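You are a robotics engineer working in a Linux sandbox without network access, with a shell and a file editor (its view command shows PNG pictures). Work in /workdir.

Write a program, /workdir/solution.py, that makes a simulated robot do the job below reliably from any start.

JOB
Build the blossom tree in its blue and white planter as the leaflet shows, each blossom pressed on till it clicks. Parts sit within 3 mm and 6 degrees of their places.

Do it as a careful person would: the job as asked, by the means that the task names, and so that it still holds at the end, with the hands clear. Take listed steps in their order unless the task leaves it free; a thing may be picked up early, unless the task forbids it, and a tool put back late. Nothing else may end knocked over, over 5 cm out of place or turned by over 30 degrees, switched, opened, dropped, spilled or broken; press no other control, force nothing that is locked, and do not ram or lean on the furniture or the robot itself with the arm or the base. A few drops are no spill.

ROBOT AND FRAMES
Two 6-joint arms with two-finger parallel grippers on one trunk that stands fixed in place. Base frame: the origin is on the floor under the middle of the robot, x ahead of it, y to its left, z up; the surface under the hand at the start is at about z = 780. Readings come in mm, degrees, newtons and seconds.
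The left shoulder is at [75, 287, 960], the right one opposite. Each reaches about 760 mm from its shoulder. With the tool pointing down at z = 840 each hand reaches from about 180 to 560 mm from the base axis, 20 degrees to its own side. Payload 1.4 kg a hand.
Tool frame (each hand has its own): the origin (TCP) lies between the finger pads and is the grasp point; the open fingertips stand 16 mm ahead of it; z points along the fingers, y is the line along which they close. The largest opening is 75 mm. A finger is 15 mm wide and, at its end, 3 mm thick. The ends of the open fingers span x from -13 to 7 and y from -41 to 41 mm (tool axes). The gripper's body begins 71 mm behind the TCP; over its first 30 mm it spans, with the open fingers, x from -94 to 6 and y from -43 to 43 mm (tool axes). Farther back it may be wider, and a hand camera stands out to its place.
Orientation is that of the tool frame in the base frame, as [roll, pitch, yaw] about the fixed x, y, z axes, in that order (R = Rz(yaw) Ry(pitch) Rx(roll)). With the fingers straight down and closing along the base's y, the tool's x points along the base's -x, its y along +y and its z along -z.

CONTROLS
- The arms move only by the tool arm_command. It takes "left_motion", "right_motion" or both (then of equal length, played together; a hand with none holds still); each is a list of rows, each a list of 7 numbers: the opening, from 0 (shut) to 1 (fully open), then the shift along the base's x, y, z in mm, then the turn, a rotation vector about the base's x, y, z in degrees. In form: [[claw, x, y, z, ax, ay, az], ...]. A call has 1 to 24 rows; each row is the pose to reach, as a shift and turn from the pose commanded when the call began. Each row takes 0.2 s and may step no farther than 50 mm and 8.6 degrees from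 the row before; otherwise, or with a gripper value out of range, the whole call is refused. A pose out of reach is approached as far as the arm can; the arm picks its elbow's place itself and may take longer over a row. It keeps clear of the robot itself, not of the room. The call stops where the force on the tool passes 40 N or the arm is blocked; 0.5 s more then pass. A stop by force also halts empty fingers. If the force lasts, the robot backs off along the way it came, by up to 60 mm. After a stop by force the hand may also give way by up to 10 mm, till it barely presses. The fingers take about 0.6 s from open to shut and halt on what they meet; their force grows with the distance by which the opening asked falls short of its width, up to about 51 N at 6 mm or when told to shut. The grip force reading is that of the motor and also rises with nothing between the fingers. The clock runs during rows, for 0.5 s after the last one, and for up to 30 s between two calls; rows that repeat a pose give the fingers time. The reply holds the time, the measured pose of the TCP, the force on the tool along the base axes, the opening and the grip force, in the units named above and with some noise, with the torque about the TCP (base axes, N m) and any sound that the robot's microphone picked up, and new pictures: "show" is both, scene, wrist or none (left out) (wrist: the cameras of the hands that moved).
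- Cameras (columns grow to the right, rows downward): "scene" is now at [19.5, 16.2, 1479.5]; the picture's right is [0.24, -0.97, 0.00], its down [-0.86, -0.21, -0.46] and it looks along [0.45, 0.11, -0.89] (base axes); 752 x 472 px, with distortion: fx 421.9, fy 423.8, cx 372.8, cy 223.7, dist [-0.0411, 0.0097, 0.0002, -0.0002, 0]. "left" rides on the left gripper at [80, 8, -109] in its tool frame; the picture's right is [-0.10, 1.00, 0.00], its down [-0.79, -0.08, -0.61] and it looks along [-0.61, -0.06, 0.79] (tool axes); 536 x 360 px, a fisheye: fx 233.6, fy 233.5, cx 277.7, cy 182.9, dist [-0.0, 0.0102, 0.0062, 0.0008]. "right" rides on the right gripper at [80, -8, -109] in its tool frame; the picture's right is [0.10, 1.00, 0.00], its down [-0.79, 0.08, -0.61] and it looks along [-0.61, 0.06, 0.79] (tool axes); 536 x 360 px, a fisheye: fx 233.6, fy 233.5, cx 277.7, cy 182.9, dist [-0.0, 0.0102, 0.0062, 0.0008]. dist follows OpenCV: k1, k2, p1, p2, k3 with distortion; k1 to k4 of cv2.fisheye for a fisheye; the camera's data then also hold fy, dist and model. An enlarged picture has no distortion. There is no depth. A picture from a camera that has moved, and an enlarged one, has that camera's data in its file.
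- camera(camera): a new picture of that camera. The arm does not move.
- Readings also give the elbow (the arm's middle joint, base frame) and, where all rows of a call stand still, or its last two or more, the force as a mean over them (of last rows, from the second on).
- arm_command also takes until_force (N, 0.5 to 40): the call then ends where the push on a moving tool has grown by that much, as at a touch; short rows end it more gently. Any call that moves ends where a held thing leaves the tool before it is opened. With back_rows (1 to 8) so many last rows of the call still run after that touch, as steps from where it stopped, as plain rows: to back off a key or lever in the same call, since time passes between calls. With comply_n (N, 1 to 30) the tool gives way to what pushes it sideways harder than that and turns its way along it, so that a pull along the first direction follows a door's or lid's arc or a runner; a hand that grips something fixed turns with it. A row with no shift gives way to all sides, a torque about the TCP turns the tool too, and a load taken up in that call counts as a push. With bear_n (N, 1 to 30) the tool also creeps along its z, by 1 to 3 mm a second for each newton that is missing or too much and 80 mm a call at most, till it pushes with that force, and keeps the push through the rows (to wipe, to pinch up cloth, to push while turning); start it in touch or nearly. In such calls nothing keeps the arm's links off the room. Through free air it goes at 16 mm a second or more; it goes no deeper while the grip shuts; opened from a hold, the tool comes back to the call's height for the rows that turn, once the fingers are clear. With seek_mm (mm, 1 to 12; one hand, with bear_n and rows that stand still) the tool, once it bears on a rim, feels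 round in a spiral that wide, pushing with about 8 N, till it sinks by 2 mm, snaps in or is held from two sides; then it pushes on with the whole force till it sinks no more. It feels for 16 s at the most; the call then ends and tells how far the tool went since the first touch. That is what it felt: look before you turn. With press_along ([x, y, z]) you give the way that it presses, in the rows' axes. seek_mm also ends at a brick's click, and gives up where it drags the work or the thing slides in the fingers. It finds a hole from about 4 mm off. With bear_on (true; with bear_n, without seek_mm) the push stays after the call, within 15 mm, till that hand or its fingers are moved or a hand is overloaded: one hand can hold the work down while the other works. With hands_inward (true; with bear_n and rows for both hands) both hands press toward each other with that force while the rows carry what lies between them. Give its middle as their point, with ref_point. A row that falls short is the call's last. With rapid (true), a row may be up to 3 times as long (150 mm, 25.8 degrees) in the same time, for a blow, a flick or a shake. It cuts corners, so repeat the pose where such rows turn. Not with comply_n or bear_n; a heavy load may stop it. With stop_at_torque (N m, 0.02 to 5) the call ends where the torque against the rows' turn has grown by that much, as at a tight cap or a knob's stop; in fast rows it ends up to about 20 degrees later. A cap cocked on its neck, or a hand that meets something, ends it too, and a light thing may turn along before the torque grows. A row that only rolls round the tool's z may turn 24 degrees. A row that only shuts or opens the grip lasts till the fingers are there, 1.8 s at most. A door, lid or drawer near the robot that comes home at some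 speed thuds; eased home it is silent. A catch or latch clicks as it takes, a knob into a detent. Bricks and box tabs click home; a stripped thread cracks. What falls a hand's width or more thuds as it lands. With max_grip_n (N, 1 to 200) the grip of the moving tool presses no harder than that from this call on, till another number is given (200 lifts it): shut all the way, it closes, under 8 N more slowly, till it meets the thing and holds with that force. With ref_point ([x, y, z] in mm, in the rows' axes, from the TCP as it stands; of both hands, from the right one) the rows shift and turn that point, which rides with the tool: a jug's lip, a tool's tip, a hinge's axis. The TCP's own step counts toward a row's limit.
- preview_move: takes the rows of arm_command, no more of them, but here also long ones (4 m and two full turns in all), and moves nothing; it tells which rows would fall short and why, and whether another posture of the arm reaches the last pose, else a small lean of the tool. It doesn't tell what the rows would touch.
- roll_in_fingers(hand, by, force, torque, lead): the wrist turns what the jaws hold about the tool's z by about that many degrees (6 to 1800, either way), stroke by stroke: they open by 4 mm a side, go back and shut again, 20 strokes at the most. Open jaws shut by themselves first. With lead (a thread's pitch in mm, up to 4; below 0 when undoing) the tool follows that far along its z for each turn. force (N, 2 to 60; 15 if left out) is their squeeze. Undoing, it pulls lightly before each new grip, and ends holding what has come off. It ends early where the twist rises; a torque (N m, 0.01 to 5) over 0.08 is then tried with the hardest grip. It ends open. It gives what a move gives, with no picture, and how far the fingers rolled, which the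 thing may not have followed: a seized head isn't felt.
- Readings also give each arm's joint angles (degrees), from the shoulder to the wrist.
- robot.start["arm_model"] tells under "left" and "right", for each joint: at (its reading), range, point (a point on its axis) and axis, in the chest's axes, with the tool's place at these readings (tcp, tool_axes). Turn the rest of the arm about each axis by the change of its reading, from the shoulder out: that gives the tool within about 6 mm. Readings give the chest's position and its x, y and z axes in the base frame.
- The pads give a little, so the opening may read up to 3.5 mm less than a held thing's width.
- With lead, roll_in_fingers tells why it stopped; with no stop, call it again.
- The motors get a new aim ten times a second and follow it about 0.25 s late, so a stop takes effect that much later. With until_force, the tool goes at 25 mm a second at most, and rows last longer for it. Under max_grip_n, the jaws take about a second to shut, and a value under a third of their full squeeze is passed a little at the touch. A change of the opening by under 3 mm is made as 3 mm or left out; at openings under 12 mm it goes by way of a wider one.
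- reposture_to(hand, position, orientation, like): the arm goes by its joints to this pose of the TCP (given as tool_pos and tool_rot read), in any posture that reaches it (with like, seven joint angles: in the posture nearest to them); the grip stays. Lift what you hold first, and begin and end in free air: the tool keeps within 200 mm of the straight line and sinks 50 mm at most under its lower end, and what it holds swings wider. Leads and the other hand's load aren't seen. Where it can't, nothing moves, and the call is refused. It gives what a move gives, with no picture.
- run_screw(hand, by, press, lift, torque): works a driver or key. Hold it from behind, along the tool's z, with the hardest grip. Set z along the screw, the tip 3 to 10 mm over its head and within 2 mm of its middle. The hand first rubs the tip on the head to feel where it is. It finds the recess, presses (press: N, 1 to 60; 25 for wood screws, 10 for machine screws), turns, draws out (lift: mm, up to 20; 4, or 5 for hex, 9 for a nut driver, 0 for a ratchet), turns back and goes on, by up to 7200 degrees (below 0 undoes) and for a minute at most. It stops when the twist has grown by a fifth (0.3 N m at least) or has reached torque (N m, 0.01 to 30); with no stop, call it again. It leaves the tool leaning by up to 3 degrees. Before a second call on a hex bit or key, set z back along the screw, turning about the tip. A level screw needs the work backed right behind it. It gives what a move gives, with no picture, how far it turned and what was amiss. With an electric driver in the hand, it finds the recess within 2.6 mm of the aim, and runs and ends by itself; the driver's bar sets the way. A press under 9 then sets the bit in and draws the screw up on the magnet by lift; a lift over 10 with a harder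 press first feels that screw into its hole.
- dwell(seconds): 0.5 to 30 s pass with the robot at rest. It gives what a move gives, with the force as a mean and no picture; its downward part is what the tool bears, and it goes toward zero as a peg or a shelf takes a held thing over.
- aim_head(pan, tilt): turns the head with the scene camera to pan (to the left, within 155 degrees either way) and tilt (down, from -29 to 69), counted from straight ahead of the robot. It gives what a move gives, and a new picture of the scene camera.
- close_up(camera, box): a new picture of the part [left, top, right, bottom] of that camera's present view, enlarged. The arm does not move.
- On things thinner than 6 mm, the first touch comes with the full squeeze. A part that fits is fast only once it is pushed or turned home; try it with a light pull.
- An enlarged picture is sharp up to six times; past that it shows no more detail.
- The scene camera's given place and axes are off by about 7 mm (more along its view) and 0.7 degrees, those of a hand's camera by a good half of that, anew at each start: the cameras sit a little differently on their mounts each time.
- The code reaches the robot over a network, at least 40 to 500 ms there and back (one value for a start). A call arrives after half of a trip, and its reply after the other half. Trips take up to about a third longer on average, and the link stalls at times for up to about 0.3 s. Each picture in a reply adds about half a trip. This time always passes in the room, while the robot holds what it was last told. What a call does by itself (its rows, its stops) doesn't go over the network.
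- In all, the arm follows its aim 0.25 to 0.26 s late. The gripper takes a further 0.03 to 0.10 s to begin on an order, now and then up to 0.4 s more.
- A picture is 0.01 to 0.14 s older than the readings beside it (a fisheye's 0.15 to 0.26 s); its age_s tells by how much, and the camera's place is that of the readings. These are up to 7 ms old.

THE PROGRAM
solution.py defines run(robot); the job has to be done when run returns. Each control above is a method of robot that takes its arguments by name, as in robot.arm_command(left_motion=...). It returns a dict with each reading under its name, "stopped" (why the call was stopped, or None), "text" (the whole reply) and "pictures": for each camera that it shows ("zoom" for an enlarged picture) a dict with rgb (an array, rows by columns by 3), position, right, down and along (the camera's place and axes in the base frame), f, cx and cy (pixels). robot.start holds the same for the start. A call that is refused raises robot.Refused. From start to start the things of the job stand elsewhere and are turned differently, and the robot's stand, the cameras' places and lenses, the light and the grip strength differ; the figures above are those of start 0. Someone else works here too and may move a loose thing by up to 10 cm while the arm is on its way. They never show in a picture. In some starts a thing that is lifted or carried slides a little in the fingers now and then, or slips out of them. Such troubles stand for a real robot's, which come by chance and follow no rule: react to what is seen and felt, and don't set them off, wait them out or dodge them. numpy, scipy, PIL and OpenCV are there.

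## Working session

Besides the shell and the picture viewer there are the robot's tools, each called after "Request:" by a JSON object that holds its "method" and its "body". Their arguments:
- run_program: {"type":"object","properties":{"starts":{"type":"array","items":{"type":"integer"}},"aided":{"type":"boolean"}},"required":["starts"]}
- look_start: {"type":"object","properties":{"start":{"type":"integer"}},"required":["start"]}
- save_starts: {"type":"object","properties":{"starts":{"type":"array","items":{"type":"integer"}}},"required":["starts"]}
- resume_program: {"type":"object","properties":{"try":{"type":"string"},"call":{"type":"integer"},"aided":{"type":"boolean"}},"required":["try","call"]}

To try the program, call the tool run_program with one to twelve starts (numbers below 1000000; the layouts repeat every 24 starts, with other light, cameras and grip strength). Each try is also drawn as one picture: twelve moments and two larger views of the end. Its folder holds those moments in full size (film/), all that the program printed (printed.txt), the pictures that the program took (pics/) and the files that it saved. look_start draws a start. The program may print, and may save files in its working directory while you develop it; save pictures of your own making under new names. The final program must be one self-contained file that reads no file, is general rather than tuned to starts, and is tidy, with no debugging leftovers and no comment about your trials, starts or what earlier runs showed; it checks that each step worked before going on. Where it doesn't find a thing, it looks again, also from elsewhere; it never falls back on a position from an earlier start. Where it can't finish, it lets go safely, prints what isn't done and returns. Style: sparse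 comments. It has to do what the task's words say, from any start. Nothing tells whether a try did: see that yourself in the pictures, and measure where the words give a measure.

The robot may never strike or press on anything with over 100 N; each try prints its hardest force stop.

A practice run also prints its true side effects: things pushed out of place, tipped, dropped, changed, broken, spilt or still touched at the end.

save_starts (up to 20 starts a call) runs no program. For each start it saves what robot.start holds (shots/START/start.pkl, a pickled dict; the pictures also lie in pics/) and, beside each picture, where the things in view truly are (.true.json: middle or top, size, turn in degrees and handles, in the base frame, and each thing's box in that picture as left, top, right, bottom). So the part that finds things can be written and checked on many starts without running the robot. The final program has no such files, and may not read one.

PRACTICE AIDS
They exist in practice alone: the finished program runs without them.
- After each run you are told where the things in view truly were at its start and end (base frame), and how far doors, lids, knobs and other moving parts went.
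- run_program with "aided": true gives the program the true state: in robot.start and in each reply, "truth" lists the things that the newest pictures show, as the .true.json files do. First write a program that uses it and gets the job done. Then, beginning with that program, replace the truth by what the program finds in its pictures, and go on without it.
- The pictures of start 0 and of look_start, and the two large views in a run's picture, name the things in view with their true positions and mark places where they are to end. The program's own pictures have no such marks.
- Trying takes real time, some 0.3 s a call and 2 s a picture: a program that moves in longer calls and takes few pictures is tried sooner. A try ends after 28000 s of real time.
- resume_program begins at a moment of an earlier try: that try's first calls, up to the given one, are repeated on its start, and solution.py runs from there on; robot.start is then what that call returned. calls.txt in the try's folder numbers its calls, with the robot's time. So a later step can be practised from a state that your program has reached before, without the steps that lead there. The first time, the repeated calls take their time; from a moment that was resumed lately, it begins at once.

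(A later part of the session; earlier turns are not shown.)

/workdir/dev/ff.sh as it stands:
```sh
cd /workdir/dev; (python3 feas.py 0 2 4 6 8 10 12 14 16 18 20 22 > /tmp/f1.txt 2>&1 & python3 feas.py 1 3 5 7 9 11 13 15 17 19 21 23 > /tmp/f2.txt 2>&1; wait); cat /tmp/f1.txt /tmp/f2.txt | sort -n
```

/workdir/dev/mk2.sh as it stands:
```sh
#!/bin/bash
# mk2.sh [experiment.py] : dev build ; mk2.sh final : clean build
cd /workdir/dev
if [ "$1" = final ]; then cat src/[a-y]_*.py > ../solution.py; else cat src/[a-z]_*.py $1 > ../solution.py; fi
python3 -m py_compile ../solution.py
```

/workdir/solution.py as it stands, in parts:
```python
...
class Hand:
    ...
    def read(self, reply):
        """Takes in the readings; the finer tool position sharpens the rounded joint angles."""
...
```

```bash
cd /workdir/dev; cat src/i_job*
```

```text
# ---------------------------------------------------------------- handling parts

SQUEEZE = 30


def centred(part):
    """The part's pose if it stood straight in its seat, in the middle of its play."""
    if part.parent is None:
        return part.pose
    pivot = (part.shape.low[2] + DEPTH[part.shape] / 2) * UP
    return part.parent.pose @ frame(about(UP, yaw_of(part.local)), apply(part.local, pivot) - pivot)


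class Worker:
    """Takes parts and puts them into seats, checking each move in the pictures."""

    def __init__(self, robot):
        self.rig = Rig(robot)
        self.belief, self.planner, self.finder = self.rig.belief, Planner(self.rig), Finder(self.rig)
        self.lost, self.fast, self.clearings = [], [], []
        self.spotter = self.aimed = None

    def miss(self, *things):
        self.lost += [thing for thing in things if thing not in self.lost + self.fast]

    def note_click(self, part):
        """Puts a click that was heard down to this part."""
        if self.rig.snapped and part.shape is BLOSSOM and part.parent:
            self.fast.append(part)
            self.lost = [thing for thing in self.lost if thing is not part]
        self.rig.snapped = False

    def travel(self, hand, q):
        self.rig.swing(hand, *self.planner.route(hand, q))

    def park(self, hand):
        if hand is self.spotter:
            self.spotter = None
        if np.abs(hand.q - PARK).max() > 5:
            self.travel(hand, PARK)

    def jolt(self, thing, spread):
        """Allows for the thing having been moved by about the spread, as far as its seat lets it."""
        swing = min(2.0, 70 / thing.shape.radius)
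        if thing.parent is None:
            lean = 0.2 if tilt_of(thing.pose) < 3 else 1
            self.belief.loosen(thing, spread * vec(1, 1, 0.2, lean, lean, swing))
        elif isinstance(thing.parent, Tool):
            self.belief.loosen(thing, spread * vec(0.7, 0.7, 0.7, 2, 2, 2))
        else:
            self.belief.loosen(thing, min(spread, 2) * vec(0.3, 0.3, 0.5, 1.3 * swing, 1.3 * swing, swing))
            if thing.root.shape is RACK or spread > 2:
                self.jolt(thing.parent, spread)

    def watch(self, hand, point, radius, *needed, guesses=()):
        """Looks at what lies around the point. The guesses are other poses that the first needed thing may have."""
        rig = self.rig
        things = [t for t in rig.things if t.slot and norm(t.middle - point) < 1.5 * radius + t.shape.radius]
        spots = np.vstack([apply(t.pose, t.shape.skin[::8]) for t in needed])
        cameras = [hand.camera] + [self.spotter.camera] if self.spotter else [hand.camera]
        if share_seen(rig.head.pose[:3, 3], spots[norm(spots - point) < 45], hand.bodies) > (0.7 if self.spotter else 0.4):
            cameras.append(rig.head)
        views = [view for view in (rig.zoom(camera, point, radius) for camera in cameras) if view]
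        for thing in things:
            self.belief.loosen(thing, [0.1] * 6 if thing.parent else [0.1, 0.1, 0.02, 0.02, 0.02, 0.1])
        first = needed[0]
        if first is hand.held:
            guesses = [frame(about(Y, angle), (0, 0, 6)) @ shift(0, 0, -6) @ first.local for angle in (-12, 12, -25, 25, -40, 40)]
        elif first.shape is BLOSSOM and first.parent:
            guesses = [*guesses, *cocked(first.local)]
        saved, best = self.belief.save(), (-9, None, None)
        for spread, penalty, local in [(0, 0, first.local), (1.5, 0.05, first.local), (4, 0.1, first.local)] + [(2, 0.15, g) for g in guesses]:
            if best[1] and (min(best[1]) > (0.85 if spread < 2 else 0.75) or (spread == 2 and best[1][0] > 0.75)):
                break
            self.belief.restore(saved)
            first.local = local
            for thing in needed:
                self.jolt(thing, spread)
            support = self.belief.fit(views, things + ([] if hand.held else hand.fingers), rig.scene)
            support = [max((value for other, value in support.items() if other is thing
                            or (thing.shape is PLANTER and other.rides_on(thing))), default=0) for thing in needed]
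            if sum(support) - penalty > best[0]:
                best = sum(support) - penalty, support, self.belief.save()
        self.belief.restore(best[2])
        missing = [thing for thing, support in zip(needed, best[1]) if support < GOOD]
        if missing:
            self.miss(*missing)
            raise Trouble(f'the {missing[0].name} is not where it was expected')

    def reach(self, plan, base, *needed):
        """Brings the open jaws to the plan's grip on the base, looking twice on the way."""
        rig, hand, part = self.rig, plan.hand, needed[0]

        def grasp(distance=0):
            return backed((centred(base) if base is part else base.pose) @ plan.grip.pose, distance)

        def come(distance):
            rig.approach(hand, grasp(distance), grasp()[:3, 3], -15 * grasp()[:3, 2])
            return apply(inv(grasp(distance)), hand.pose[:3, 3])

        self.park(rig.other(hand))
        self.aimed, hand.opening = (hand, grasp()), min(plan.grip.opening, OPEN)
        q = hand.posture(grasp(HOVER))
        self.travel(hand, q if hand.arm.room(q) > 2 and self.planner.room_around(hand, q) > 8 else hand.posture(grasp(RETREAT)))
        self.watch(hand, part.middle, part.shape.radius + 50, *needed)
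        come(24)
        self.watch(hand, part.middle, part.shape.radius + 30, *needed)
        for attempt in range(8):
            miss = come(0)
            say('grasp err', miss)
            if norm(miss * (1, 1, 0.6)) < 1.3 + 0.2 * attempt:
                return
            if attempt and norm(miss) > 6:
                break
        raise Trouble(f'the {hand.side} hand does not get to the {part.name}')

    def grip(self, part, plan, force=SQUEEZE):
        rig, hand = self.rig, plan.hand
        self.reach(plan, part, part)
        rig.jaws(hand, 0, max_grip_n=force)
        say('width', hand.width, plan.grip.width)
        if not np.clip(plan.grip.width - 5.5, 1, 10) < hand.width < plan.grip.width + 4.5:
            self.jolt(part, 3)
            raise Trouble(f'the {hand.side} hand missed the {part.name}')
        self.belief.attach(part, hand.tool)
        hand.held, hand.gape = part, plan.grip.opening - hand.width
        self.jolt(part, 1.5)

    def take(self, part, plan):
        """Grips and lifts the part, lightly till its peg is out. Where that binds and the base comes along, it is put back."""
        rig, hand, source = self.rig, plan.hand, Seat(part.parent, part.local)
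        self.grip(part, plan, 10 if source.parent else SQUEEZE)
        self.watch(hand, part.middle, part.shape.radius + 25, part)
        if source.parent is None and part.shape in (PLATE, BLOSSOM) and part.pose[2, 3] < TABLE + 4:
            self.clearings += [apply(part.pose, (x, 0, 0))[:2] for x in ((0, -50, 50) if part.shape is PLATE else (0,))]
        low, clear = hand.pose, DEPTH[part.shape] + LIFT
        for rise, limit in ((11, 1.15), (clear, 2.3)) if source.parent else ((clear, np.inf),):
            high = moved(low, rise * UP)
            rig.slide(hand, high, pace=5)
            say('lifted', rise, round(high[2, 3] - hand.pose[2, 3], 1), hand.width, 'burden %.1f' % hand.burden(hand.posture(high), part.pose[:3, 3]))
            if hand.burden(hand.posture(high), part.pose[:3, 3]) > limit:
                rig.slide(hand, low, pace=4)
                if hand.pose[2, 3] < low[2, 3] + 6:
                    self.jolt(source.parent, 4)
                    self.release(hand, source)
                    raise Trouble(f'the {part.name} binds')
                rig.slide(hand, high, pace=5)
        if source.parent:
            rig.jaws(hand, 0, max_grip_n=SQUEEZE)
        self.jolt(part, 1)
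        self.watch(hand, part.middle, part.shape.radius + 25, part)

    def release(self, hand, seat):
        rig, part = self.rig, hand.held
        self.belief.attach(part, seat.parent)
        hand.held = None
        self.note_click(part)
        rig.jaws(hand, hand.width + min(hand.gape, GAPE - 2))
        rig.slide(hand, backed(hand.pose, RETREAT))
        for thing in filter(None, (part, seat.parent)):
            self.jolt(thing, 1.5)
        self.watch(hand, part.middle, part.shape.radius + 50, part, guesses=[seat.local])
        say('left', gap(part.local, seat.local))

    def lay(self, hand, seat):
        """Puts what the hand holds on the table."""
        part = hand.held
        self.travel(hand, hand.posture(moved(seat.pose, LIFT * UP) @ inv(part.local)))
        self.jolt(part, 0.5)
        self.watch(hand, part.middle, part.shape.radius + 25, part)
        self.rig.slide(hand, seat.pose @ inv(part.local), pace=3)
        self.release(hand, seat)

    def post_spotter(self, hand, seat):
        """Has the other hand look on where the head sees too little."""
        other = self.rig.other(hand)
        insight = self.planner.insight(self.rig.head.pose[:3, 3], hand, seat)
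        say('head insight', round(insight, 2))
        if insight < 0.5:
            for q in itertools.islice(self.planner.viewpoints(hand, seat), 3):
                with contextlib.suppress(Trouble):
                    self.travel(other, q)
                    self.spotter = other
                    say('spotter', q, round(self.planner.insight(other.camera.pose[:3, 3], hand, seat), 2))
                    return

    def insert(self, hand, seat):
        """Lines the held part up over its seat, dips it in with the shoulder alone and slides it home."""
        rig, part, base = self.rig, hand.held, seat.parent
        depth, end = DEPTH[part.shape], part.shape.low * UP
        play = 1.0 if part.shape is BLOSSOM else 0.5

        def above(height):
            return moved(seat.pose, height * seat.pose[:3, 2]) @ inv(part.local)

        def tip():
            return apply(part.pose, end)

        def miss():
            """The tip's place from the middle of the seat's mouth."""
            return apply(inv(seat.pose), tip()) - end - depth * UP

        def arc():
            """The tip's way for a degree of the shoulder."""
            return hand.arm.twists(hand.q, tip())[:3, 1]

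        def landing():
            way = seat.pose[:3, :3].T @ arc()
            return (miss() - way * miss()[2] / way[2])[:2]

        def look(spread=0.0):
            self.jolt(part, spread)
            self.jolt(base, spread)
            self.watch(hand, (part.middle + seat.pose[:3, 3]) / 2, max(part.shape.radius + 25, 60), part, base)

        def hover(height):
            rig.approach(hand, moved(above(depth), arc() * height / arc()[2]), tip(), 15 * UP)

        def dip(by):
            goal = hand.q + SHOULDER * by / -arc()[2]
            rig.follow(hand, np.linspace(hand.q, goal, 6)[1:])

        def line_up():
            for attempt in range(16):
                hover(4.5)
                limit = play + 0.03 * attempt
                a = landing()
                if attempt % 5 == 0 or (norm(landing()) < limit and 1.5 < miss()[2] < 8):
                    look()
                say('hover', a, landing(), miss()[2].round(1))
                if norm(landing()) < 1.25 * limit and 1.5 < miss()[2] < 8:
                    return

        def sink():
            for side in (0, 1, 2, 3):
                if side:
                    rig.push(hand, tip(), about(UP, 120 * side) @ unit(seat.pose[:3, 3] - tip()) * (2, 2, 0) - 2 * UP)
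                rig.slide(hand, above(-1), pace=3)
                rig.relax(hand)
                look(0.5)
                say('sunk', gap(part.pose, seat.pose), hand.force)
                if miss()[2] < min(depth / 2, 4.7) - depth:
                    self.belief.assume(part, base, seat.local, [0.8, 0.8, 1, 4, 4, 4])
                    return True
            rig.slide(hand, above(depth + 8), pace=4)
            return False

        self.aimed = hand, above(0)
        self.travel(hand, hand.posture(above(depth + LIFT)))
        look(0.4)
        self.post_spotter(hand, seat)
        hover(12)
        look()
        for _ in range(5):
            line_up()
            dip(miss()[2] + 6)
            say('PECK', miss(), hand.force)
            if rig.snapped and part.shape is BLOSSOM:
                return
            look(0.5)
            say('seen', miss(), gap(part.pose, seat.pose)[3:])
            if miss()[2] > -2.5:
                dip(-10)
            elif part.shape is BLOSSOM or sink():
                return
            look(0.5)
        raise Trouble(f'the {part.name} does not go into its place')

    def press(self, hand, forces, slant=np.zeros(3)):
        """Pushes the held blossom down, harder each time, till it clicks; a push from the side keeps it over its place."""
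        rig, start, counter = self.rig, hand.pose, np.zeros(3)
        for force in forces:
            drift = (hand.pose - start)[:3, 3] * (1, 1, 0)
            if not rig.snapped and norm(drift) < 9:
                counter = counter - 1.4 * norm(slant) * drift
                rig.push(hand, hand.held.pose[:3, 3], force * (slant - UP) + counter)
                say('press', force, hand.force, (hand.pose - start)[:3, 3], slant)
        if norm((hand.pose - start)[:3, 3]) > 8:
            rig.slide(hand, moved(start, -3 * UP), pace=3)
        rig.relax(hand)

    def pinch(self, blossom, plan):
        """Squeezes the blossom and its twig together, so that the loose branch bears no load."""
        rig, hand, branch = self.rig, plan.hand, blossom.parent
        say('PINCH', hand.side, round(plan.cost, 1), plan.grip.width, plan.grip.pose[:3, 2], plan.grip.pose[:3, 0])
        self.reach(plan, branch, blossom, branch)
        for force in (12, 20, 32):
            if not rig.snapped:
                rig.jaws(hand, 0, max_grip_n=force)
                say('squeezed', force, hand.width, hand.force)
        self.note_click(blossom)
        rig.jaws(hand, plan.grip.opening)
        rig.slide(hand, backed(hand.pose, RETREAT))
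        self.jolt(blossom, 1)
        self.jolt(branch, 1)
        self.watch(hand, blossom.middle, 70, blossom, branch)
        say('left', blossom.local[:3, 3], tilt_of(blossom.local))

    def let_go(self, hand):
        """Opens the hand; its part is taken to be lost somewhere below."""
        part, hand.held = hand.held, None
        self.belief.attach(part, None)
        part.local = moved(part.local, (TABLE - part.middle[2]) * UP)
        self.miss(*(thing for thing in self.rig.things if thing.rides_on(part)))
        self.rig.jaws(hand, hand.width + GAPE)

    def withdraw(self, hand):
        """Gets the hand clear after a trouble, and notes if it has lost what it held."""
        rig, part = self.rig, hand.held
        if np.abs(hand.q - PARK).max() < 5 and not part:
            return
        rig.relax(hand)
        if part:
            rig.jaws(hand, 0)
        if part and hand.width < 1:
            self.let_go(hand)
        elif not part and hand.opening == 0:
< truncated lines 320-401 >
...t = [thing for thing in self.lost if support.get(thing, 0) < GOOD]

    def seats_near(self, thing):
        """The seats in which a lost thing may well be."""
        things = self.rig.things
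        seats = [seat for step in self.steps if thing in step.parts and not self.occupant(step, thing)
                 for seat in step.goals[:1] + step.stops]
        if thing.shape is BLOSSOM:
            seats += [Seat(seat.parent, local) for seat in seats for local in cocked(seat.local)]
        seats += [self.rack_seat(thing)] if thing in self.racked else []
        return [seat for seat in seats if thing in things and seat.parent in things and norm((seat.pose - thing.pose)[:2, 3]) < 50]

    def sight(self, camera, whole):
        """Looks for the lost things in a camera's view: in the seats near them, then lying anywhere."""
        finder = self.finder
        for thing in list(self.lost):
            if thing in self.lost and (finder.recognise(thing, self.seats_near(thing), camera) or finder.locate(thing, camera, whole)):
                self.lost.remove(thing)
                say('FOUND', thing.name, compare(self.rig, [thing]))
                if thing.shape is TRUNK and self.rack not in self.rig.things and not thing.parent and tilt_of(thing.pose) < 15:
                    self.place_rack(thing, camera)

    def review(self, root):
        """With the hands clear, looks where the planter or the rack is and what is still on it."""
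        for hand in self.rig.hands:
            self.park(hand)
        support = self.finder.track(root, self.rig.head)
        self.found(support)
        self.miss(*(thing for thing in support if support[thing] < POOR))
        say('REVIEW', root.name, [t.name for t in self.lost], *[f'\n   {s.part.name} {gap(s.part.local, s.goals[0].local)}' for s in self.steps if s.part])

    def search(self):
        """Finds lost things again: in a hand, moved with their base, or wherever the head can see."""
        rig = self.rig
        for hand in rig.hands:
            self.park(hand)
        for hand in rig.hands:
            if (part := hand.held) in self.lost:
                try:
                    self.watch(hand, hand.pose[:3, 3], 1.5 * part.shape.radius + 30, part)
                    self.lost.remove(part)
                except Trouble:
                    self.set_down(hand)
                    self.park(hand)
        for root in (self.planter, self.rack):
            if root in rig.things and any(thing.rides_on(root) for thing in self.lost):
                self.review(root)
        for lookout in LOOKOUTS:
            if self.lost:
                self.sight(rig.head, rig.aim_head(*lookout))
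        if rig.gaze != LOOKOUTS[0]:
            rig.aim_head(*LOOKOUTS[0])

    def scout(self, thing):
        """Looks with the hands' cameras for what the head does not find."""
        places = [t.middle[:2] for t in (thing, self.planter, self.rack) if t in self.rig.things] + [(420, -200), (420, 200)]
        for place in places:
            for hand, q in itertools.islice(self.planner.vantages(place), 2):
                with contextlib.suppress(Trouble):
                    self.park(self.rig.other(hand))
                    self.travel(hand, q)
                    self.sight(hand.camera, self.rig.glance(hand.camera))
                if thing not in self.lost:
                    return
        raise Trouble(f'the {thing.name} is nowhere to be seen')

    def occupant(self, step, but=None):
        return next((part for part in step.parts if part not in (but, *self.lost) and step.holds(part, 2.5)), None)

    def done(self, step):
        return step.part in self.fast or step.part not in (None, *self.lost) and step.holds(step.part, 1.7)

    def available(self, step):
        return [part for part in step.parts if part not in self.lost + self.fast]

    def free_places(self):
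        """Where things have been taken from the table, and the bare strip from there to the rack."""
        if not self.clearings or self.rack not in self.rig.things:
            return self.clearings
        first, last = self.clearings[0], apply(self.rack.pose, (0, -90, 0))[:2]
        return self.clearings[:5] + [(x, y) for x in np.arange(NEAREST, self.planter.middle[0] + 30, 55)
                                     for y in np.arange(max(first[1], self.planter.middle[1] - 30), last[1], 55)]

    def table_stops(self, part, places):
        rests = [(rest, 0.5) for rest in ways_to_lie(part.shape)[:1 if part.shape is BLOSSOM else 2] if part.shape is not PLATE]
        if part.shape in STANDING_COST:
            rests.append((np.eye(4), STANDING_COST[part.shape]))
        if part.parent is None and tilt_of(part.pose) > 20:
            rests.append((frame(part.pose[:3, :3], -bottom(part.shape, frame(part.pose[:3, :3])) * UP), 0.5))
        if part.shape is BLOSSOM and tilt_of(part.pose) > 120:
            rests += [(frame(about(Y, -tilt), (0, 0, 17 + fall)), tilt / 30 + fall / 4) for tilt in (80, 95) for fall in (0, 10, 25)]
        return [Seat(None, frame(about(UP, yaw), (*place, TABLE)) @ moved(rest, -apply(rest, part.shape.middle) * (1, 1, 0)), STOP_COST + cost)
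                for place in places for rest, cost in rests for yaw in range(0, 360, 30)]

    def candidates(self, step):
        """The parts to go on with: one that is in a hand or on the step's base, else all that are at hand."""
        loose = self.available(step)
        return [part for part in loose if isinstance(part.parent, Tool) or part.parent is step.base] or loose

    def choose(self, step):
        """The part to take for the step and the plan for it, or None."""
        best, slant = None, self.slant(step)
        for by_stops in (False, True):
            for part in self.candidates(step) if best is None or best[1].cost > 4.5 else ():
                places = self.free_places() + [part.middle[:2]] * (part.parent is None)
                stops = step.stops + self.table_stops(part, places) if by_stops else ()
                plan = self.planner.choose(part, step.goals, stops, slant)
                if plan and (best is None or plan.cost < best[1].cost):
                    best = part, plan
        return best

    def dislodge(self, part):
        """Gets a part that no plan suits to a free place, in any grip. Tells whether there was one."""
        hand = next((hand for hand in self.rig.hands if hand.held is part), None)
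        if not hand and part.parent is None and (plan := self.planner.pick(part, grips_of(part.shape) + rough_grips(part), 0)):
            hand = plan.hand
            say('DISLODGE', part.name, part.middle, hand.side, round(plan.cost, 1), plan.grip.width, (part.pose @ plan.grip.pose)[:3, 2])
            self.grip(part, plan)
            self.rig.slide(hand, backed(hand.pose, RETREAT), pace=5)
        if hand:
            self.set_down(hand)
        return bool(hand)

    def hemmed_in(self):
        """The loose blossoms that will be hard to take once the tree stands."""
        things, ghosts = self.rig.things, {self.planter: self.planter}
        loose = [blossom for blossom in self.blossoms if blossom in things and blossom.parent is None]
        for step in self.steps:
            ghosts[step if len(step.parts) > 1 else step.parts[0]] = Body(step.goals[0].local, ghosts[step.base], step.parts[0].shape)
        self.rig.things = things + list(ghosts.values())
        ease = [self.planner.ease(blossom) for blossom in loose]
        self.rig.things = things
        return [blossom for blossom, cost in zip(loose, ease) if cost > 0.9 and self.planner.ease(blossom) < cost - 0.4]

    def set_down(self, hand):
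        """Lets go of what the hand holds, however it lies in the fingers, low over a free place or else where it is."""
        rig, part = self.rig, hand.held
        others = self.planner.obstacles(part)
        hanging = max(16, apply(part.local, part.shape.points)[:, 2].max())
        for place, yaw in itertools.product(self.free_places(), (0, 45, -45, 90, -90)):
            pose = frame(about(UP, yaw) @ about(Y, 180), (*place, TABLE + hanging + 4))
            if (np.isfinite(strain(hand, pose) + self.planner.crowding(hand, pose, LIFT, hand.width + GAPE, others))
                    and self.planner.has_room(part, Seat(None, pose @ part.local), others)):
                with contextlib.suppress(Trouble):
                    self.park(rig.other(hand))
                    self.travel(hand, hand.posture(moved(pose, LIFT * UP)))
                    break
        for _ in range(8):
            if (room := self.planner.room_around(hand, hand.q)) > 7:
                rig.slide(hand, moved(hand.pose, (4 - room) * UP), pace=4)
        self.let_go(hand)
        rig.slide(hand, backed(hand.pose, RETREAT))

    def put_aside(self, part):
        others = self.planner.obstacles(part)
        places = [seat for seat in self.table_stops(part, self.free_places()) if self.planner.has_room(part, seat, others)]
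        plan = places and self.planner.choose(part, places)
        say('ASIDE', part.middle, plan and (plan.hand.side, round(plan.cost, 1)))
        if not plan:
            self.dislodge(part)
            return
        if plan.hand.held is not part:
            self.take(part, plan)
        self.lay(plan.hand, plan.seat)

    def pinch_plan(self, step):
        if step.base.shape in (LONG, SHORT) and step.tries % 8 < 6:
            return self.planner.pinch(step.base, step.goals[0].local[:3, 3])
        return None

    def slant(self, step):
        """The sideways share of a push on a branch's pin, toward the trunk, so that the tree does not lean away."""
        if step.base.shape not in (LONG, SHORT) or self.pinch_plan(step):
            return np.zeros(3)
        return 0.35 * unit((step.base.parent.pose - step.goals[0].pose)[:3, 3] * (1, 1, 0))

    def press_home(self, hand, step):
        self.press(hand, (6, 10, 15, 21, 28) if step.base.shape is TRUNK else (3, 5, 7, 9, 12, 15, 19), self.slant(step))

    def carry(self, step, part, plan):
        """Takes the part to the step's seat, or to a stop on the way where it can be gripped anew."""
        rig, hand, seat = self.rig, plan.hand, plan.seat
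        say('PLAN', part.name, hand.side, round(plan.cost, 1), round(plan.grip.width, 1), plan.grip.pose[:3, 3], plan.grip.pose[:3, 2], 'goal' if seat in step.goals else 'STOP')
        if hand.held is not part:
            self.take(part, plan)
        if seat.parent is None:
            self.lay(hand, seat)
            return
        rig.snapped = False
        try:
            self.insert(hand, seat)
            if self.pinch_plan(step):
                self.press(hand, [2.5])
            elif part.shape is BLOSSOM:
                self.press_home(hand, step)
        except Trouble:
            if not (rig.snapped and part.shape is BLOSSOM):
                raise
        self.release(hand, seat)

    def bring(self, step):
        """Moves a part for the step, if need be through the space behind the work where other things may stand."""
        for self.planner.leeway in (0, 60):
            if best := self.choose(step):
                self.carry(step, *best)
                return
            if any(map(self.dislodge, self.candidates(step))):
                return
        self.miss(*self.candidates(step))
        raise Trouble(f'there is no way to grip the {step.parts[0].name}')

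    def click(self, step, blossom):
        """Presses home a blossom that sits loose on its pin."""
        seat = Seat(step.base, blossom.local)
        if plan := self.pinch_plan(step):
            self.pinch(blossom, plan)
        elif plan := self.planner.choose(blossom, [seat], slant=self.slant(step)):
            self.grip(blossom, plan)
            with contextlib.suppress(Trouble):
                self.press_home(plan.hand, step)
            self.release(plan.hand, seat)
        if blossom not in self.fast:
            raise Trouble(f'the {step.name} does not click')

    def advance(self, step):
        """Brings the step one move nearer to its end."""
        step.part, self.planner.leeway = None, 0
        begun = any(part.parent is step.base for part in self.available(step))
        held = [hand.held for hand in self.rig.hands if hand.held and (begun or hand.held not in step.parts)]
        part = self.occupant(step)
        if part and part.shape is not BLOSSOM and not step.holds(part):
            self.jolt(part, 2)
            self.review(self.planter)
        if held:
            self.put_aside(held[0])
        elif step.base in self.lost or not (part or self.available(step)):
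            self.scout(next((thing for thing in self.lost if thing in (step.base, *step.parts)), step.parts[0]))
        elif part and part.shape is BLOSSOM:
            self.note_click(part)
            if part not in self.fast:
                self.click(step, part)
            step.close(part)
            self.belief.assume(part, step.base, part.rest, [0.3, 0.3, 0.3, 1, 1, 5])
        elif part and step.holds(part):
            step.close(part)
            if part.shape is TRUNK:
                self.fast.append(self.steps[0].part)
        else:
            self.bring(step)

    def attempt(self, action, *arguments):
        """Finds what was lost, then acts; after a trouble the hands get clear and will shun that pose."""
        mark(self)
        self.aimed = None
        try:
            if self.lost:
                self.search()
            action(*arguments)
        except Trouble as trouble:
            say('TROUBLE', trouble)
            self.planner.failures += [self.aimed] if self.aimed else []
            for hand in self.rig.hands:
                with contextlib.suppress(Trouble):
                    self.withdraw(hand)

    def undone(self):
        return [step for step in self.steps if not self.done(step)]

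    def build(self):
        """Does the first undone step over and over, and reviews the tree whenever it seems complete."""
        while self.undone():
            step = self.undone()[0]
            if step.tries == TRIES:
                return
            if step is self.steps[1] and not step.tries:
                for blossom in self.hemmed_in():
                    self.attempt(self.put_aside, blossom)
            step.tries += 1
            self.attempt(self.advance, step)
            if not self.undone():
                self.attempt(self.review, self.planter)

    def finish(self):
        """Puts down whatever is still held and parks the hands."""
        for hand in self.rig.hands:
            with contextlib.suppress(Trouble):
                if hand.held:
                    self.set_down(hand)
                self.park(hand)


def run(robot):
    job = Job(robot)
    with contextlib.suppress(Trouble):
        job.wake()
    job.build()
    job.finish()
    undone = [step.name for step in job.undone()]
    print('Not done: ' + ', '.join(undone) if undone else 'The blossom tree is built.')
```

```bash
cd /workdir/dev; sed -n 318,403p src/i_job.py; cat src/z_dev.py; cat x0.py
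```

```text
            self.let_go(hand)
        elif not part and hand.opening == 0:
            rig.jaws(hand, hand.width + GAPE)
        if self.planner.room_around(hand, hand.q) < 20:
            rig.slide(hand, moved(hand.pose, (DEPTH[part.shape] + 10) * UP) if hand.held else backed(hand.pose, RETREAT), pace=5)
        rig.anchor(hand)


# ---------------------------------------------------------------- the job

class Step:
    """One part to be fitted: the parts that would do, their right seats, and seats that allow a new grip."""

    def __init__(self, name, parts, base, at, yaws=(0,), spare=()):
        self.name, self.parts, self.base = name, parts, base
        self.goals = [Seat(base, frame(about(UP, yaw), at)) for yaw in yaws]
        self.stops = [Seat(base, frame(about(UP, yaw), place), STOP_COST) for place in spare for yaw in (0, 90, 180, 270)]
        self.tries, self.part = 0, None

    def holds(self, part, slack=1.0):
        """Whether the part sits in one of the right seats."""
        if part.parent is not self.base:
            return False
        off = np.array([gap(part.local, goal.local) for goal in self.goals])
        turned = tilt_of(part.local) if part.shape is BLOSSOM else norm(off[:, 3:]).min()
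        return norm(off[0, :3] * (1, 1, 0.8)) < 2.8 * slack and turned < 7 * slack

    def close(self, part):
        """Notes that the part now rests in the nearest of the right seats."""
        goal = min(self.goals, key=lambda goal: norm(gap(part.local, goal.local)))
        self.part, part.rest = part, goal.local
        if part.shape is BLOSSOM:
            part.rest = frame(about(UP, yaw_of(part.local)), goal.local[:3, 3])


NEAREST = 245.0
STOP_COST = 2.0
STANDING_COST = {PLATE: 0, BLOSSOM: 0, ENVELOPE: 6}
TRIES = 16


class Job(Worker):
    def __init__(self, robot):
        super().__init__(robot)
        self.planter, self.rack = Body(shape=PLANTER, name='planter'), Body(shape=RACK, name='rack')
        plate, trunk, envelope, long, short = (Body(shape=shape, name=name) for shape, name in (
            (PLATE, 'moss plate'), (TRUNK, 'trunk'), (ENVELOPE, 'envelope'), (LONG, 'long branch'), (SHORT, 'short branch')))
        self.racked = [trunk, envelope, long, short]
        self.blossoms = [Body(shape=BLOSSOM, name='blossom') for _ in range(6)]
        foot, sockets = HOLE + (SOIL + MOSS + 1.3) * UP, [at + UP for at in SOCKETS]
        self.steps = [
            Step(plate.name, [plate], self.planter, (SOIL + 0.4) * UP),
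            Step(trunk.name, [trunk], self.planter, foot, spare=[foot]),
            Step(envelope.name, [envelope], self.planter, SLOT + (SOIL + MOSS - DEPTH[ENVELOPE]) * UP, (0, 180)),
            Step(long.name, [long], trunk, sockets[0], spare=sockets),
            Step(short.name, [short], trunk, sockets[1], spare=sockets[1:])]
        pins = [(long, LONG_PINS[1]), (short, SHORT_PINS[1]), (long, LONG_PINS[0]), (short, SHORT_PINS[0]),
                (trunk, TRUNK_PINS[0]), (trunk, TRUNK_PINS[1])]
        self.steps += [Step(f'blossom on the {base.name}', self.blossoms, base, at + 0.3 * UP, range(0, 360, 72))
                       for base, at in pins]
        self.stand = Body(shape=STAND, name='leaflet')
        self.miss(self.stand, self.planter, plate, *self.racked, *self.blossoms)

    def wake(self):
        """Parks the hands and checks their cameras against their fingers."""
        for hand in self.rig.hands:
            self.rig.swing(hand, hand.q - (0, 14, 0, 0, 0, 0), PARK)
            self.rig.anchor(hand)
            self.rig.calibrate(hand)

    def rack_seat(self, part):
        return Seat(self.rack, shift(*ON_RACK[part.shape], RACK_TOP))

    def place_rack(self, trunk, camera):
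        """The rack, and what else should stand in it, from the trunk that does."""
        pose = frame(about(UP, yaw_of(trunk.pose)), (*trunk.pose[:2, 3], TABLE + RACK_TOP))
        self.finder.settle(self.rack, pose @ inv(self.rack_seat(trunk).local))
        for part in self.racked:
            self.finder.seat(part, self.rack_seat(part))
        self.rig.things += [thing for thing in [self.rack] + self.racked if thing not in self.rig.things]
        self.found(self.rig.look([camera], apply(self.rack.pose, (10, 0, 60)), 140, self.racked))

    def found(self, support):
        self.lost = [thing for thing in self.lost if support.get(thing, 0) < GOOD]

    def seats_near(self, thing):


# ---- development only
import pickle, os, time
from PIL import Image
np.set_printoptions(precision=2, suppress=True, linewidth=200)
DOWN = np.diag([-1., 1, -1])
class Dev:
    n = 0; log = []; pics = {}; robot = None; looks = 0; truth = {}; t = 0; out = None
def say(*a):
    if Dev.out is None: Dev.out = open('dev.txt', 'w')
    print(f'[{Dev.n}]', *a, file=Dev.out, flush=True)
import io, glob, json
G = globals()
def freeze(obj, path, robot=None):
    named = {id(v): k for k, v in G.items() if isinstance(v, (Shape, type)) and not k.startswith('_') and getattr(v, '__module__', __name__) == __name__}
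    named.update({id(f): i for i, f in enumerate(FINGERS)})
    class P(pickle.Pickler):
        def persistent_id(self, o):
            if id(o) in named: return ('g', named[id(o)])
            if o is Dev.robot and o is not None: return ('robot',)
            if isinstance(o, np.ndarray) and o.ndim == 3 and o.dtype == np.float32 and o.size > 1e5: return ('pic', Dev.pics.get(float(o[::37, ::41].sum(dtype=np.float64))), o.shape)
    with open(path, 'wb') as f: P(f).dump(obj)
def thaw(path, robot=None):
    files = sorted(glob.glob(os.path.dirname(path) + '/pics/*.png'))
    seen = {}
    class U(pickle.Unpickler):
        def persistent_load(self, k):
            if k[0] == 'g': return FINGERS[k[1]] if isinstance(k[1], int) else G[k[1]]
            if k[0] == 'robot': return robot
            if robot is None and k[1] is not None:
                for f in files[max(0, k[1] - 3):k[1] + 4] + files[::-1]:
                    a = np.array(Image.open(f).convert('RGB')).astype(np.float32)
                    if float(a[::37, ::41].sum(dtype=np.float64)) == keys[k[1]]: return a
            return np.zeros(k[2], np.float32)
    keys = {v: k for k, v in pickle.load(open(os.path.dirname(path) + '/pics.pkl', 'rb')).items()}
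    return U(open(path, 'rb')).load()
def note_pictures(r):
    for p in (r.get('pictures') or {}).values():
        Dev.pics.setdefault(float(np.asarray(p['rgb'], np.float32)[::37, ::41].sum(dtype=np.float64)), len(Dev.pics))
        pickle.dump(Dev.pics, open('pics.pkl', 'wb'))
_init = Rig.__init__
def init(self, robot):
    Dev.robot = robot; note_pictures(robot.start); Dev.truth = robot.start.get('truth'); _init(self, robot)
Rig.__init__ = init
def draw(view, things, scene, gamma=.8):
    im = np.ascontiguousarray((255 * (view.rgb / 255) ** gamma).astype(np.uint8))
    for t in things:
        e = Edges(view, t, scene, 1.5)
        if not e.count: continue
        m, w = e.match(.7)
        for p, ww in zip(e.uv, w):
            cv2.circle(im, tuple((p * 16).round().astype(int)), 14, (0, 255, 255) if ww > .15 else (255, 0, 255), -1, cv2.LINE_AA, 4)
    return im
_call, _fit, _follow = Rig.call, Belief.fit, Rig.follow
def call(self, name, **kw):
    r = _call(self, name, **kw); Dev.n += 1; note_pictures(r)
    if r.get('truth'):
        Dev.truth = r['truth']
    Dev.log.append(dict(n=Dev.n, call=name, kw=kw, **{k: v for k, v in r.items() if k != 'pictures'}))
    for l in r['text'].split('\n'):
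        if any(w in l.lower() for w in ('heard', 'out of reach')): say('HEARD', l)
    if r['stopped']: say('STOP', r['stopped'])
    return r
def fit(self, views, things, scene):
    before = {t: t.local for t in things}; t0 = time.process_time()
    freeze((self, views, things, scene), f'F{Dev.looks+1:03d}.pk')
    r = _fit(self, views, things, scene); Dev.looks += 1
    say(f'look{Dev.looks} {time.process_time()-t0:.1f}s', ' '.join(f'{t.name}:{s:.2f}' + ('' if t.slot is None else '(%.1f,%.1f)' % tuple(norm(gap(t.local, before[t]).reshape(2, 3)))) for t, s in r.items()))
    for i, v in enumerate(views):
        im = draw(v, things, scene); cv2.putText(im, f'{Dev.looks} c{Dev.n}', (3, 16), 0, .6, (255, 0, 255), 2)
        Image.fromarray(im).save(f'L{Dev.looks:03d}_{i}.jpg', quality=88)
    return r
def follow(self, hand, path):
    q0 = hand.q; _follow(self, hand, path)
    Dev.log[-1]['move'] = (hand.side, q0, path[-1], hand.q, hand.aim, hand.sense, hand.learnt.copy(), hand.held and hand.held.name)
Rig.call, Belief.fit, Rig.follow = call, fit, follow
def dump(): pickle.dump(Dev.log, open('log.pkl', 'wb'))
NAMES = {'planter': PLANTER, 'moss plate': PLATE, 'tree trunk': TRUNK, 'lucky envelope': ENVELOPE, 'long branch': LONG, 'short branch': SHORT, 'blossom': BLOSSOM, 'branch rack': RACK, 'blossom tree leaflet': STAND}
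def compare(rig, only=None):
    T = Dev.truth['things'] if isinstance(Dev.truth, dict) else Dev.truth or []
    o = []
    for b in only or rig.things:
        c = [t for t in T if NAMES.get(t['name']) is b.shape]
        if not c: continue
        t = min(c, key=lambda t: norm(b.middle - t['centre'])); dy = wrap(yaw_of(b.pose) - t['yaw'])
        if b.shape is BLOSSOM: dy = (dy + 36) % 72 - 36
        o.append('%s(%.0f,%.0f,%.0f|%.0f,%.0f/%d)' % (b.name[:5], *(b.middle - t['centre']), dy, tilt_of(b.pose), t['tilt']))
    return ' '.join(o)
def from_truth(rig):
    out = {}
    for t in Dev.truth['things'] if isinstance(Dev.truth, dict) else Dev.truth:
        s = NAMES.get(t['name'])
        if s is None: continue
        T = frame(about(UP, t['yaw']), t['centre']) @ frame(p=-s.middle)
        b = Body(T, None, s, t['name']); rig.things.append(b); out.setdefault(t['name'], []).append(b)
        if s in (RACK, STAND): continue
        flat = s in (PLANTER, PLATE, BLOSSOM)
        if flat: b.local[2, 3] = 788 if 785 < T[2, 3] < 792 else 780
        rig.belief.add(b, [8, 8, .3, .3, .3, 3] if flat else [8, 8, 1, 2, 2, 3])
    return out
def mark(job, *more):
    freeze((job, more), f'C{Dev.n:03d}.pk'); say('CHECKPOINT', Dev.n)
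_run = run
def main(robot): _run(robot)
def run(robot):
    try: main(robot)
    finally: dump()
```

```bash
cd /workdir/dev; time bash ff.sh | cut -c1-200
```

```text
 0 l0.1 w26 t20|l0.5 w10 t26|l3.3 w28 t55|l0.6 w10 t20|l0.7 w10 t20|l0.0[r2.7]|r0.0[r1.9]|l0.2[r2.4]|r0.2[r1.7]|l1.7|r7.6>T l1.7 21s
 1 r0.5 w26 t30|l1.4 w10 t38|l2.6 w28 t55|l0.9 w10 t30|l1.6 w10 t40|l0.4[l2.5]|r0.5[r1.9]|l1.2[l1.7]|r0.7[r1.7]|l1.6|r1.6 13s
 2 l0.1 w26 t20|l0.5 w10 t25|l4.0 w28 t55|l0.5 w10 t20|l0.5 w10 t20|l0.1[r2.7]|l0.2[r2.0]|l0.5[r2.4]|r0.5[r1.8]|l0.9|r2.9 9s
 3 r0.5 w26 t30|l1.6 w10 t43|l2.6 w28 t55|l0.9 w10 t30|l1.7 w10 t40|l0.8[l2.5]|r0.6[r1.9]|l3.1[l1.7]|r1.0[r1.7]|r2.8|r2.2 5s
 4 l0.1 w26 t20|(C2.1)l0.4 w10 t25|l3.4 w28 t55|l0.5 w10 t20|r0.5 w10 t20|l0.0[l2.6]|r0.0[l1.9]|l0.3[l1.9]|r0.1[r2.2]|r0.4|r2.6 7s
 5 l0.4 w26 t20|(C2.1)(C2.2)l1.4 w13 t18|l2.4 w28 t5|l1.5 w10 t30|l3.2 w9 t19|r0.0[r4.6]|l0.1[l3.8]|r0.0[l2.4]|l0.1[l1.9]|r0.1|r3.0 10s
 6 l0.1 w26 t20|(C2.0)l0.5 w10 t25|l3.0 w28 t55|l0.6 w10 t20|l1.6 w10 t20|l0.1[r2.5]|r0.1[r2.1]|l0.9[l2.0]|r1.0[r1.9]|r1.9|r3.8 12s
 7 r0.4 w26 t20|l1.2 w10 t38|l2.7 w28 t55|l0.8 w10 t20|l1.5 w10 t40|l0.2[l2.5]|r0.3[r1.9]|l2.2[l1.7]|r0.7[r1.7]|l2.0|r1.1 5s
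 8 r0.1 w26 t20|l0.6 w10 t29|l2.6 w28 t55|l0.5 w10 t20|l1.1 w10 t30|l0.0[l2.5]|r0.0[l1.9]|l0.7[l1.7]|r0.4[r1.7]|r1.0|r1.5 6s
 9 l0.1 w26 t20|(C2.1)l0.5 w10 t25|l3.0 w28 t55|l0.5 w10 t20|l0.9 w10 t20|l0.0[l2.7]|r0.0[l2.0]|r1.1[l2.0]|r0.1[r2.1]|r1.8|r2.8 11s
10 l0.1 w26 t20|(C2.2)(C2.1)(C2.1)l1.5 w13 t28|l2.0 w28 t5|l1.5 w10 t30|l2.8 w10 t20|r0.5[NO]|l0.1[l3.4]|r0.0[r1.7]|l0.1[l1.9]|r1.5|l2.3 13s
11 l0.1 w26 t20|l0.7 w10 t29|l2.6 w28 t55|l0.5 w10 t20|l1.1 w10 t30|l0.0[l2.5]|l0.5[l1.8]|l0.4[l1.7]|r1.6[r1.7]|l1.8|l2.5 6s
12 r0.6 w26 t20|(C2.6)l2.8 w13 t38|l4.5 w5 t50|l3.8 w10 t30>S r0.8 w10 t20|l3.5 w10 t30|r0.4[NO]|r0.0[l3.0]|r0.1[l2.7]|l0.2[l1.7]|r1.8|r2.4 13s
13 l0.1 w26 t20|(C2.8)l0.6 w10 t29|l2.8 w28 t55|l0.5 w10 t20|l1.3 w10 t30|l0.1[l2.5]|r0.0[r1.8]|l0.2[l1.8]|r0.3[r1.7]|l0.9|r1.3 7s
14 r0.3 w26 t20|l0.5 w10 t26|l2.9 w28 t55|l0.6 w10 t20|l0.8 w10 t20|l0.0[r2.7]|l0.0[r1.9]|l0.2[r2.4]|l0.3[r1.6]|l1.4|r1.9 9s
15 l0.4 w26 t20|l4.5 w16 t45|l6.1 w5 t15|l2.2 w10 t30|l4.1 w9 t19|l0.6[r5.0]|l0.2[l3.7]|r0.0[r1.7]|l0.0[l1.8]|l0.4|r2.0 8s
16 r0.1 w26 t20|l1.1 w10 t35|r2.9 w28 t55|l0.5 w10 t20|r0.9 w10 t30|l0.0[l2.5]|r0.0[r1.9]|l0.3[l1.7]|r0.2[r1.7]|r0.8|r1.0 5s
17 l0.2 w26 t20|(C3.8)(C2.1)l0.4 w10 t25|l3.5 w28 t55|l0.5 w10 t20|l1.3 w10 t20|r0.0[r2.6]|r0.1[l2.1]|l0.4[l2.1]|r0.1[r2.2]|r0.5|r1.0 12s
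18 r0.1 w26 t20|l1.9 w10 t44|r2.8 w28 t60|l0.9 w10 t20|r1.6 w10 t40|r0.0[l2.4]|r0.0[r2.0]|l0.1[l1.6]|r0.1[r1.8]|r0.2|r0.5 5s
19 l0.0 w26 t20|l0.4 w10 t25|l2.9 w28 t55|l0.5 w10 t20|l3.1 w9 t34|l0.5[r2.7]|r0.0[l2.0]|l2.2[l2.1]|r1.1[r2.0]|r1.7|r13.9>T r2.1 15s
20 l0.1 w26 t20|(C2.6)l0.5 w10 t25|l3.0 w28 t55|l0.6 w10 t20|l0.6 w10 t20|l0.0[r2.6]|r0.0[r1.9]|l0.3[r2.3]|r0.1[r1.7]|l0.3|r1.5 10s
21 r0.2 w26 t20|(C2.6)l1.2 w10 t35|l2.7 w28 t55|l0.5 w10 t20|r1.6 w10 t40|l0.0[l2.4]|r0.3[r1.8]|l0.8[l1.7]|r1.7[r1.7]|r2.6|NONE 11s
22 l1.0 w26 t0|l0.5 w10 t25|l2.9 w28 t10|l0.6 w10 t20|l0.6 w10 t20|l0.1[r2.5]|l0.1[r1.8]|l0.6[r2.1]|l0.8[r1.7]|r2.7|r3.1>T l0.1 10s
23 l0.4 w26 t20|l0.8 w10 t29|l2.6 w28 t55|l0.6 w10 t20|l1.3 w10 t30|l0.1[l2.5]|r0.4[l1.9]|l0.7[l1.7]|r0.8[r1.6]|l0.6|r1.8 6s
real	2m1.599s
user	3m48.337s
sys	0m0.432s
```

```bash
cd /workdir/dev; ./mk2.sh x0.py; python3 -c "import ast;ast.parse(open('/workdir/solution.py').read())"
```

```text
(no output)
```

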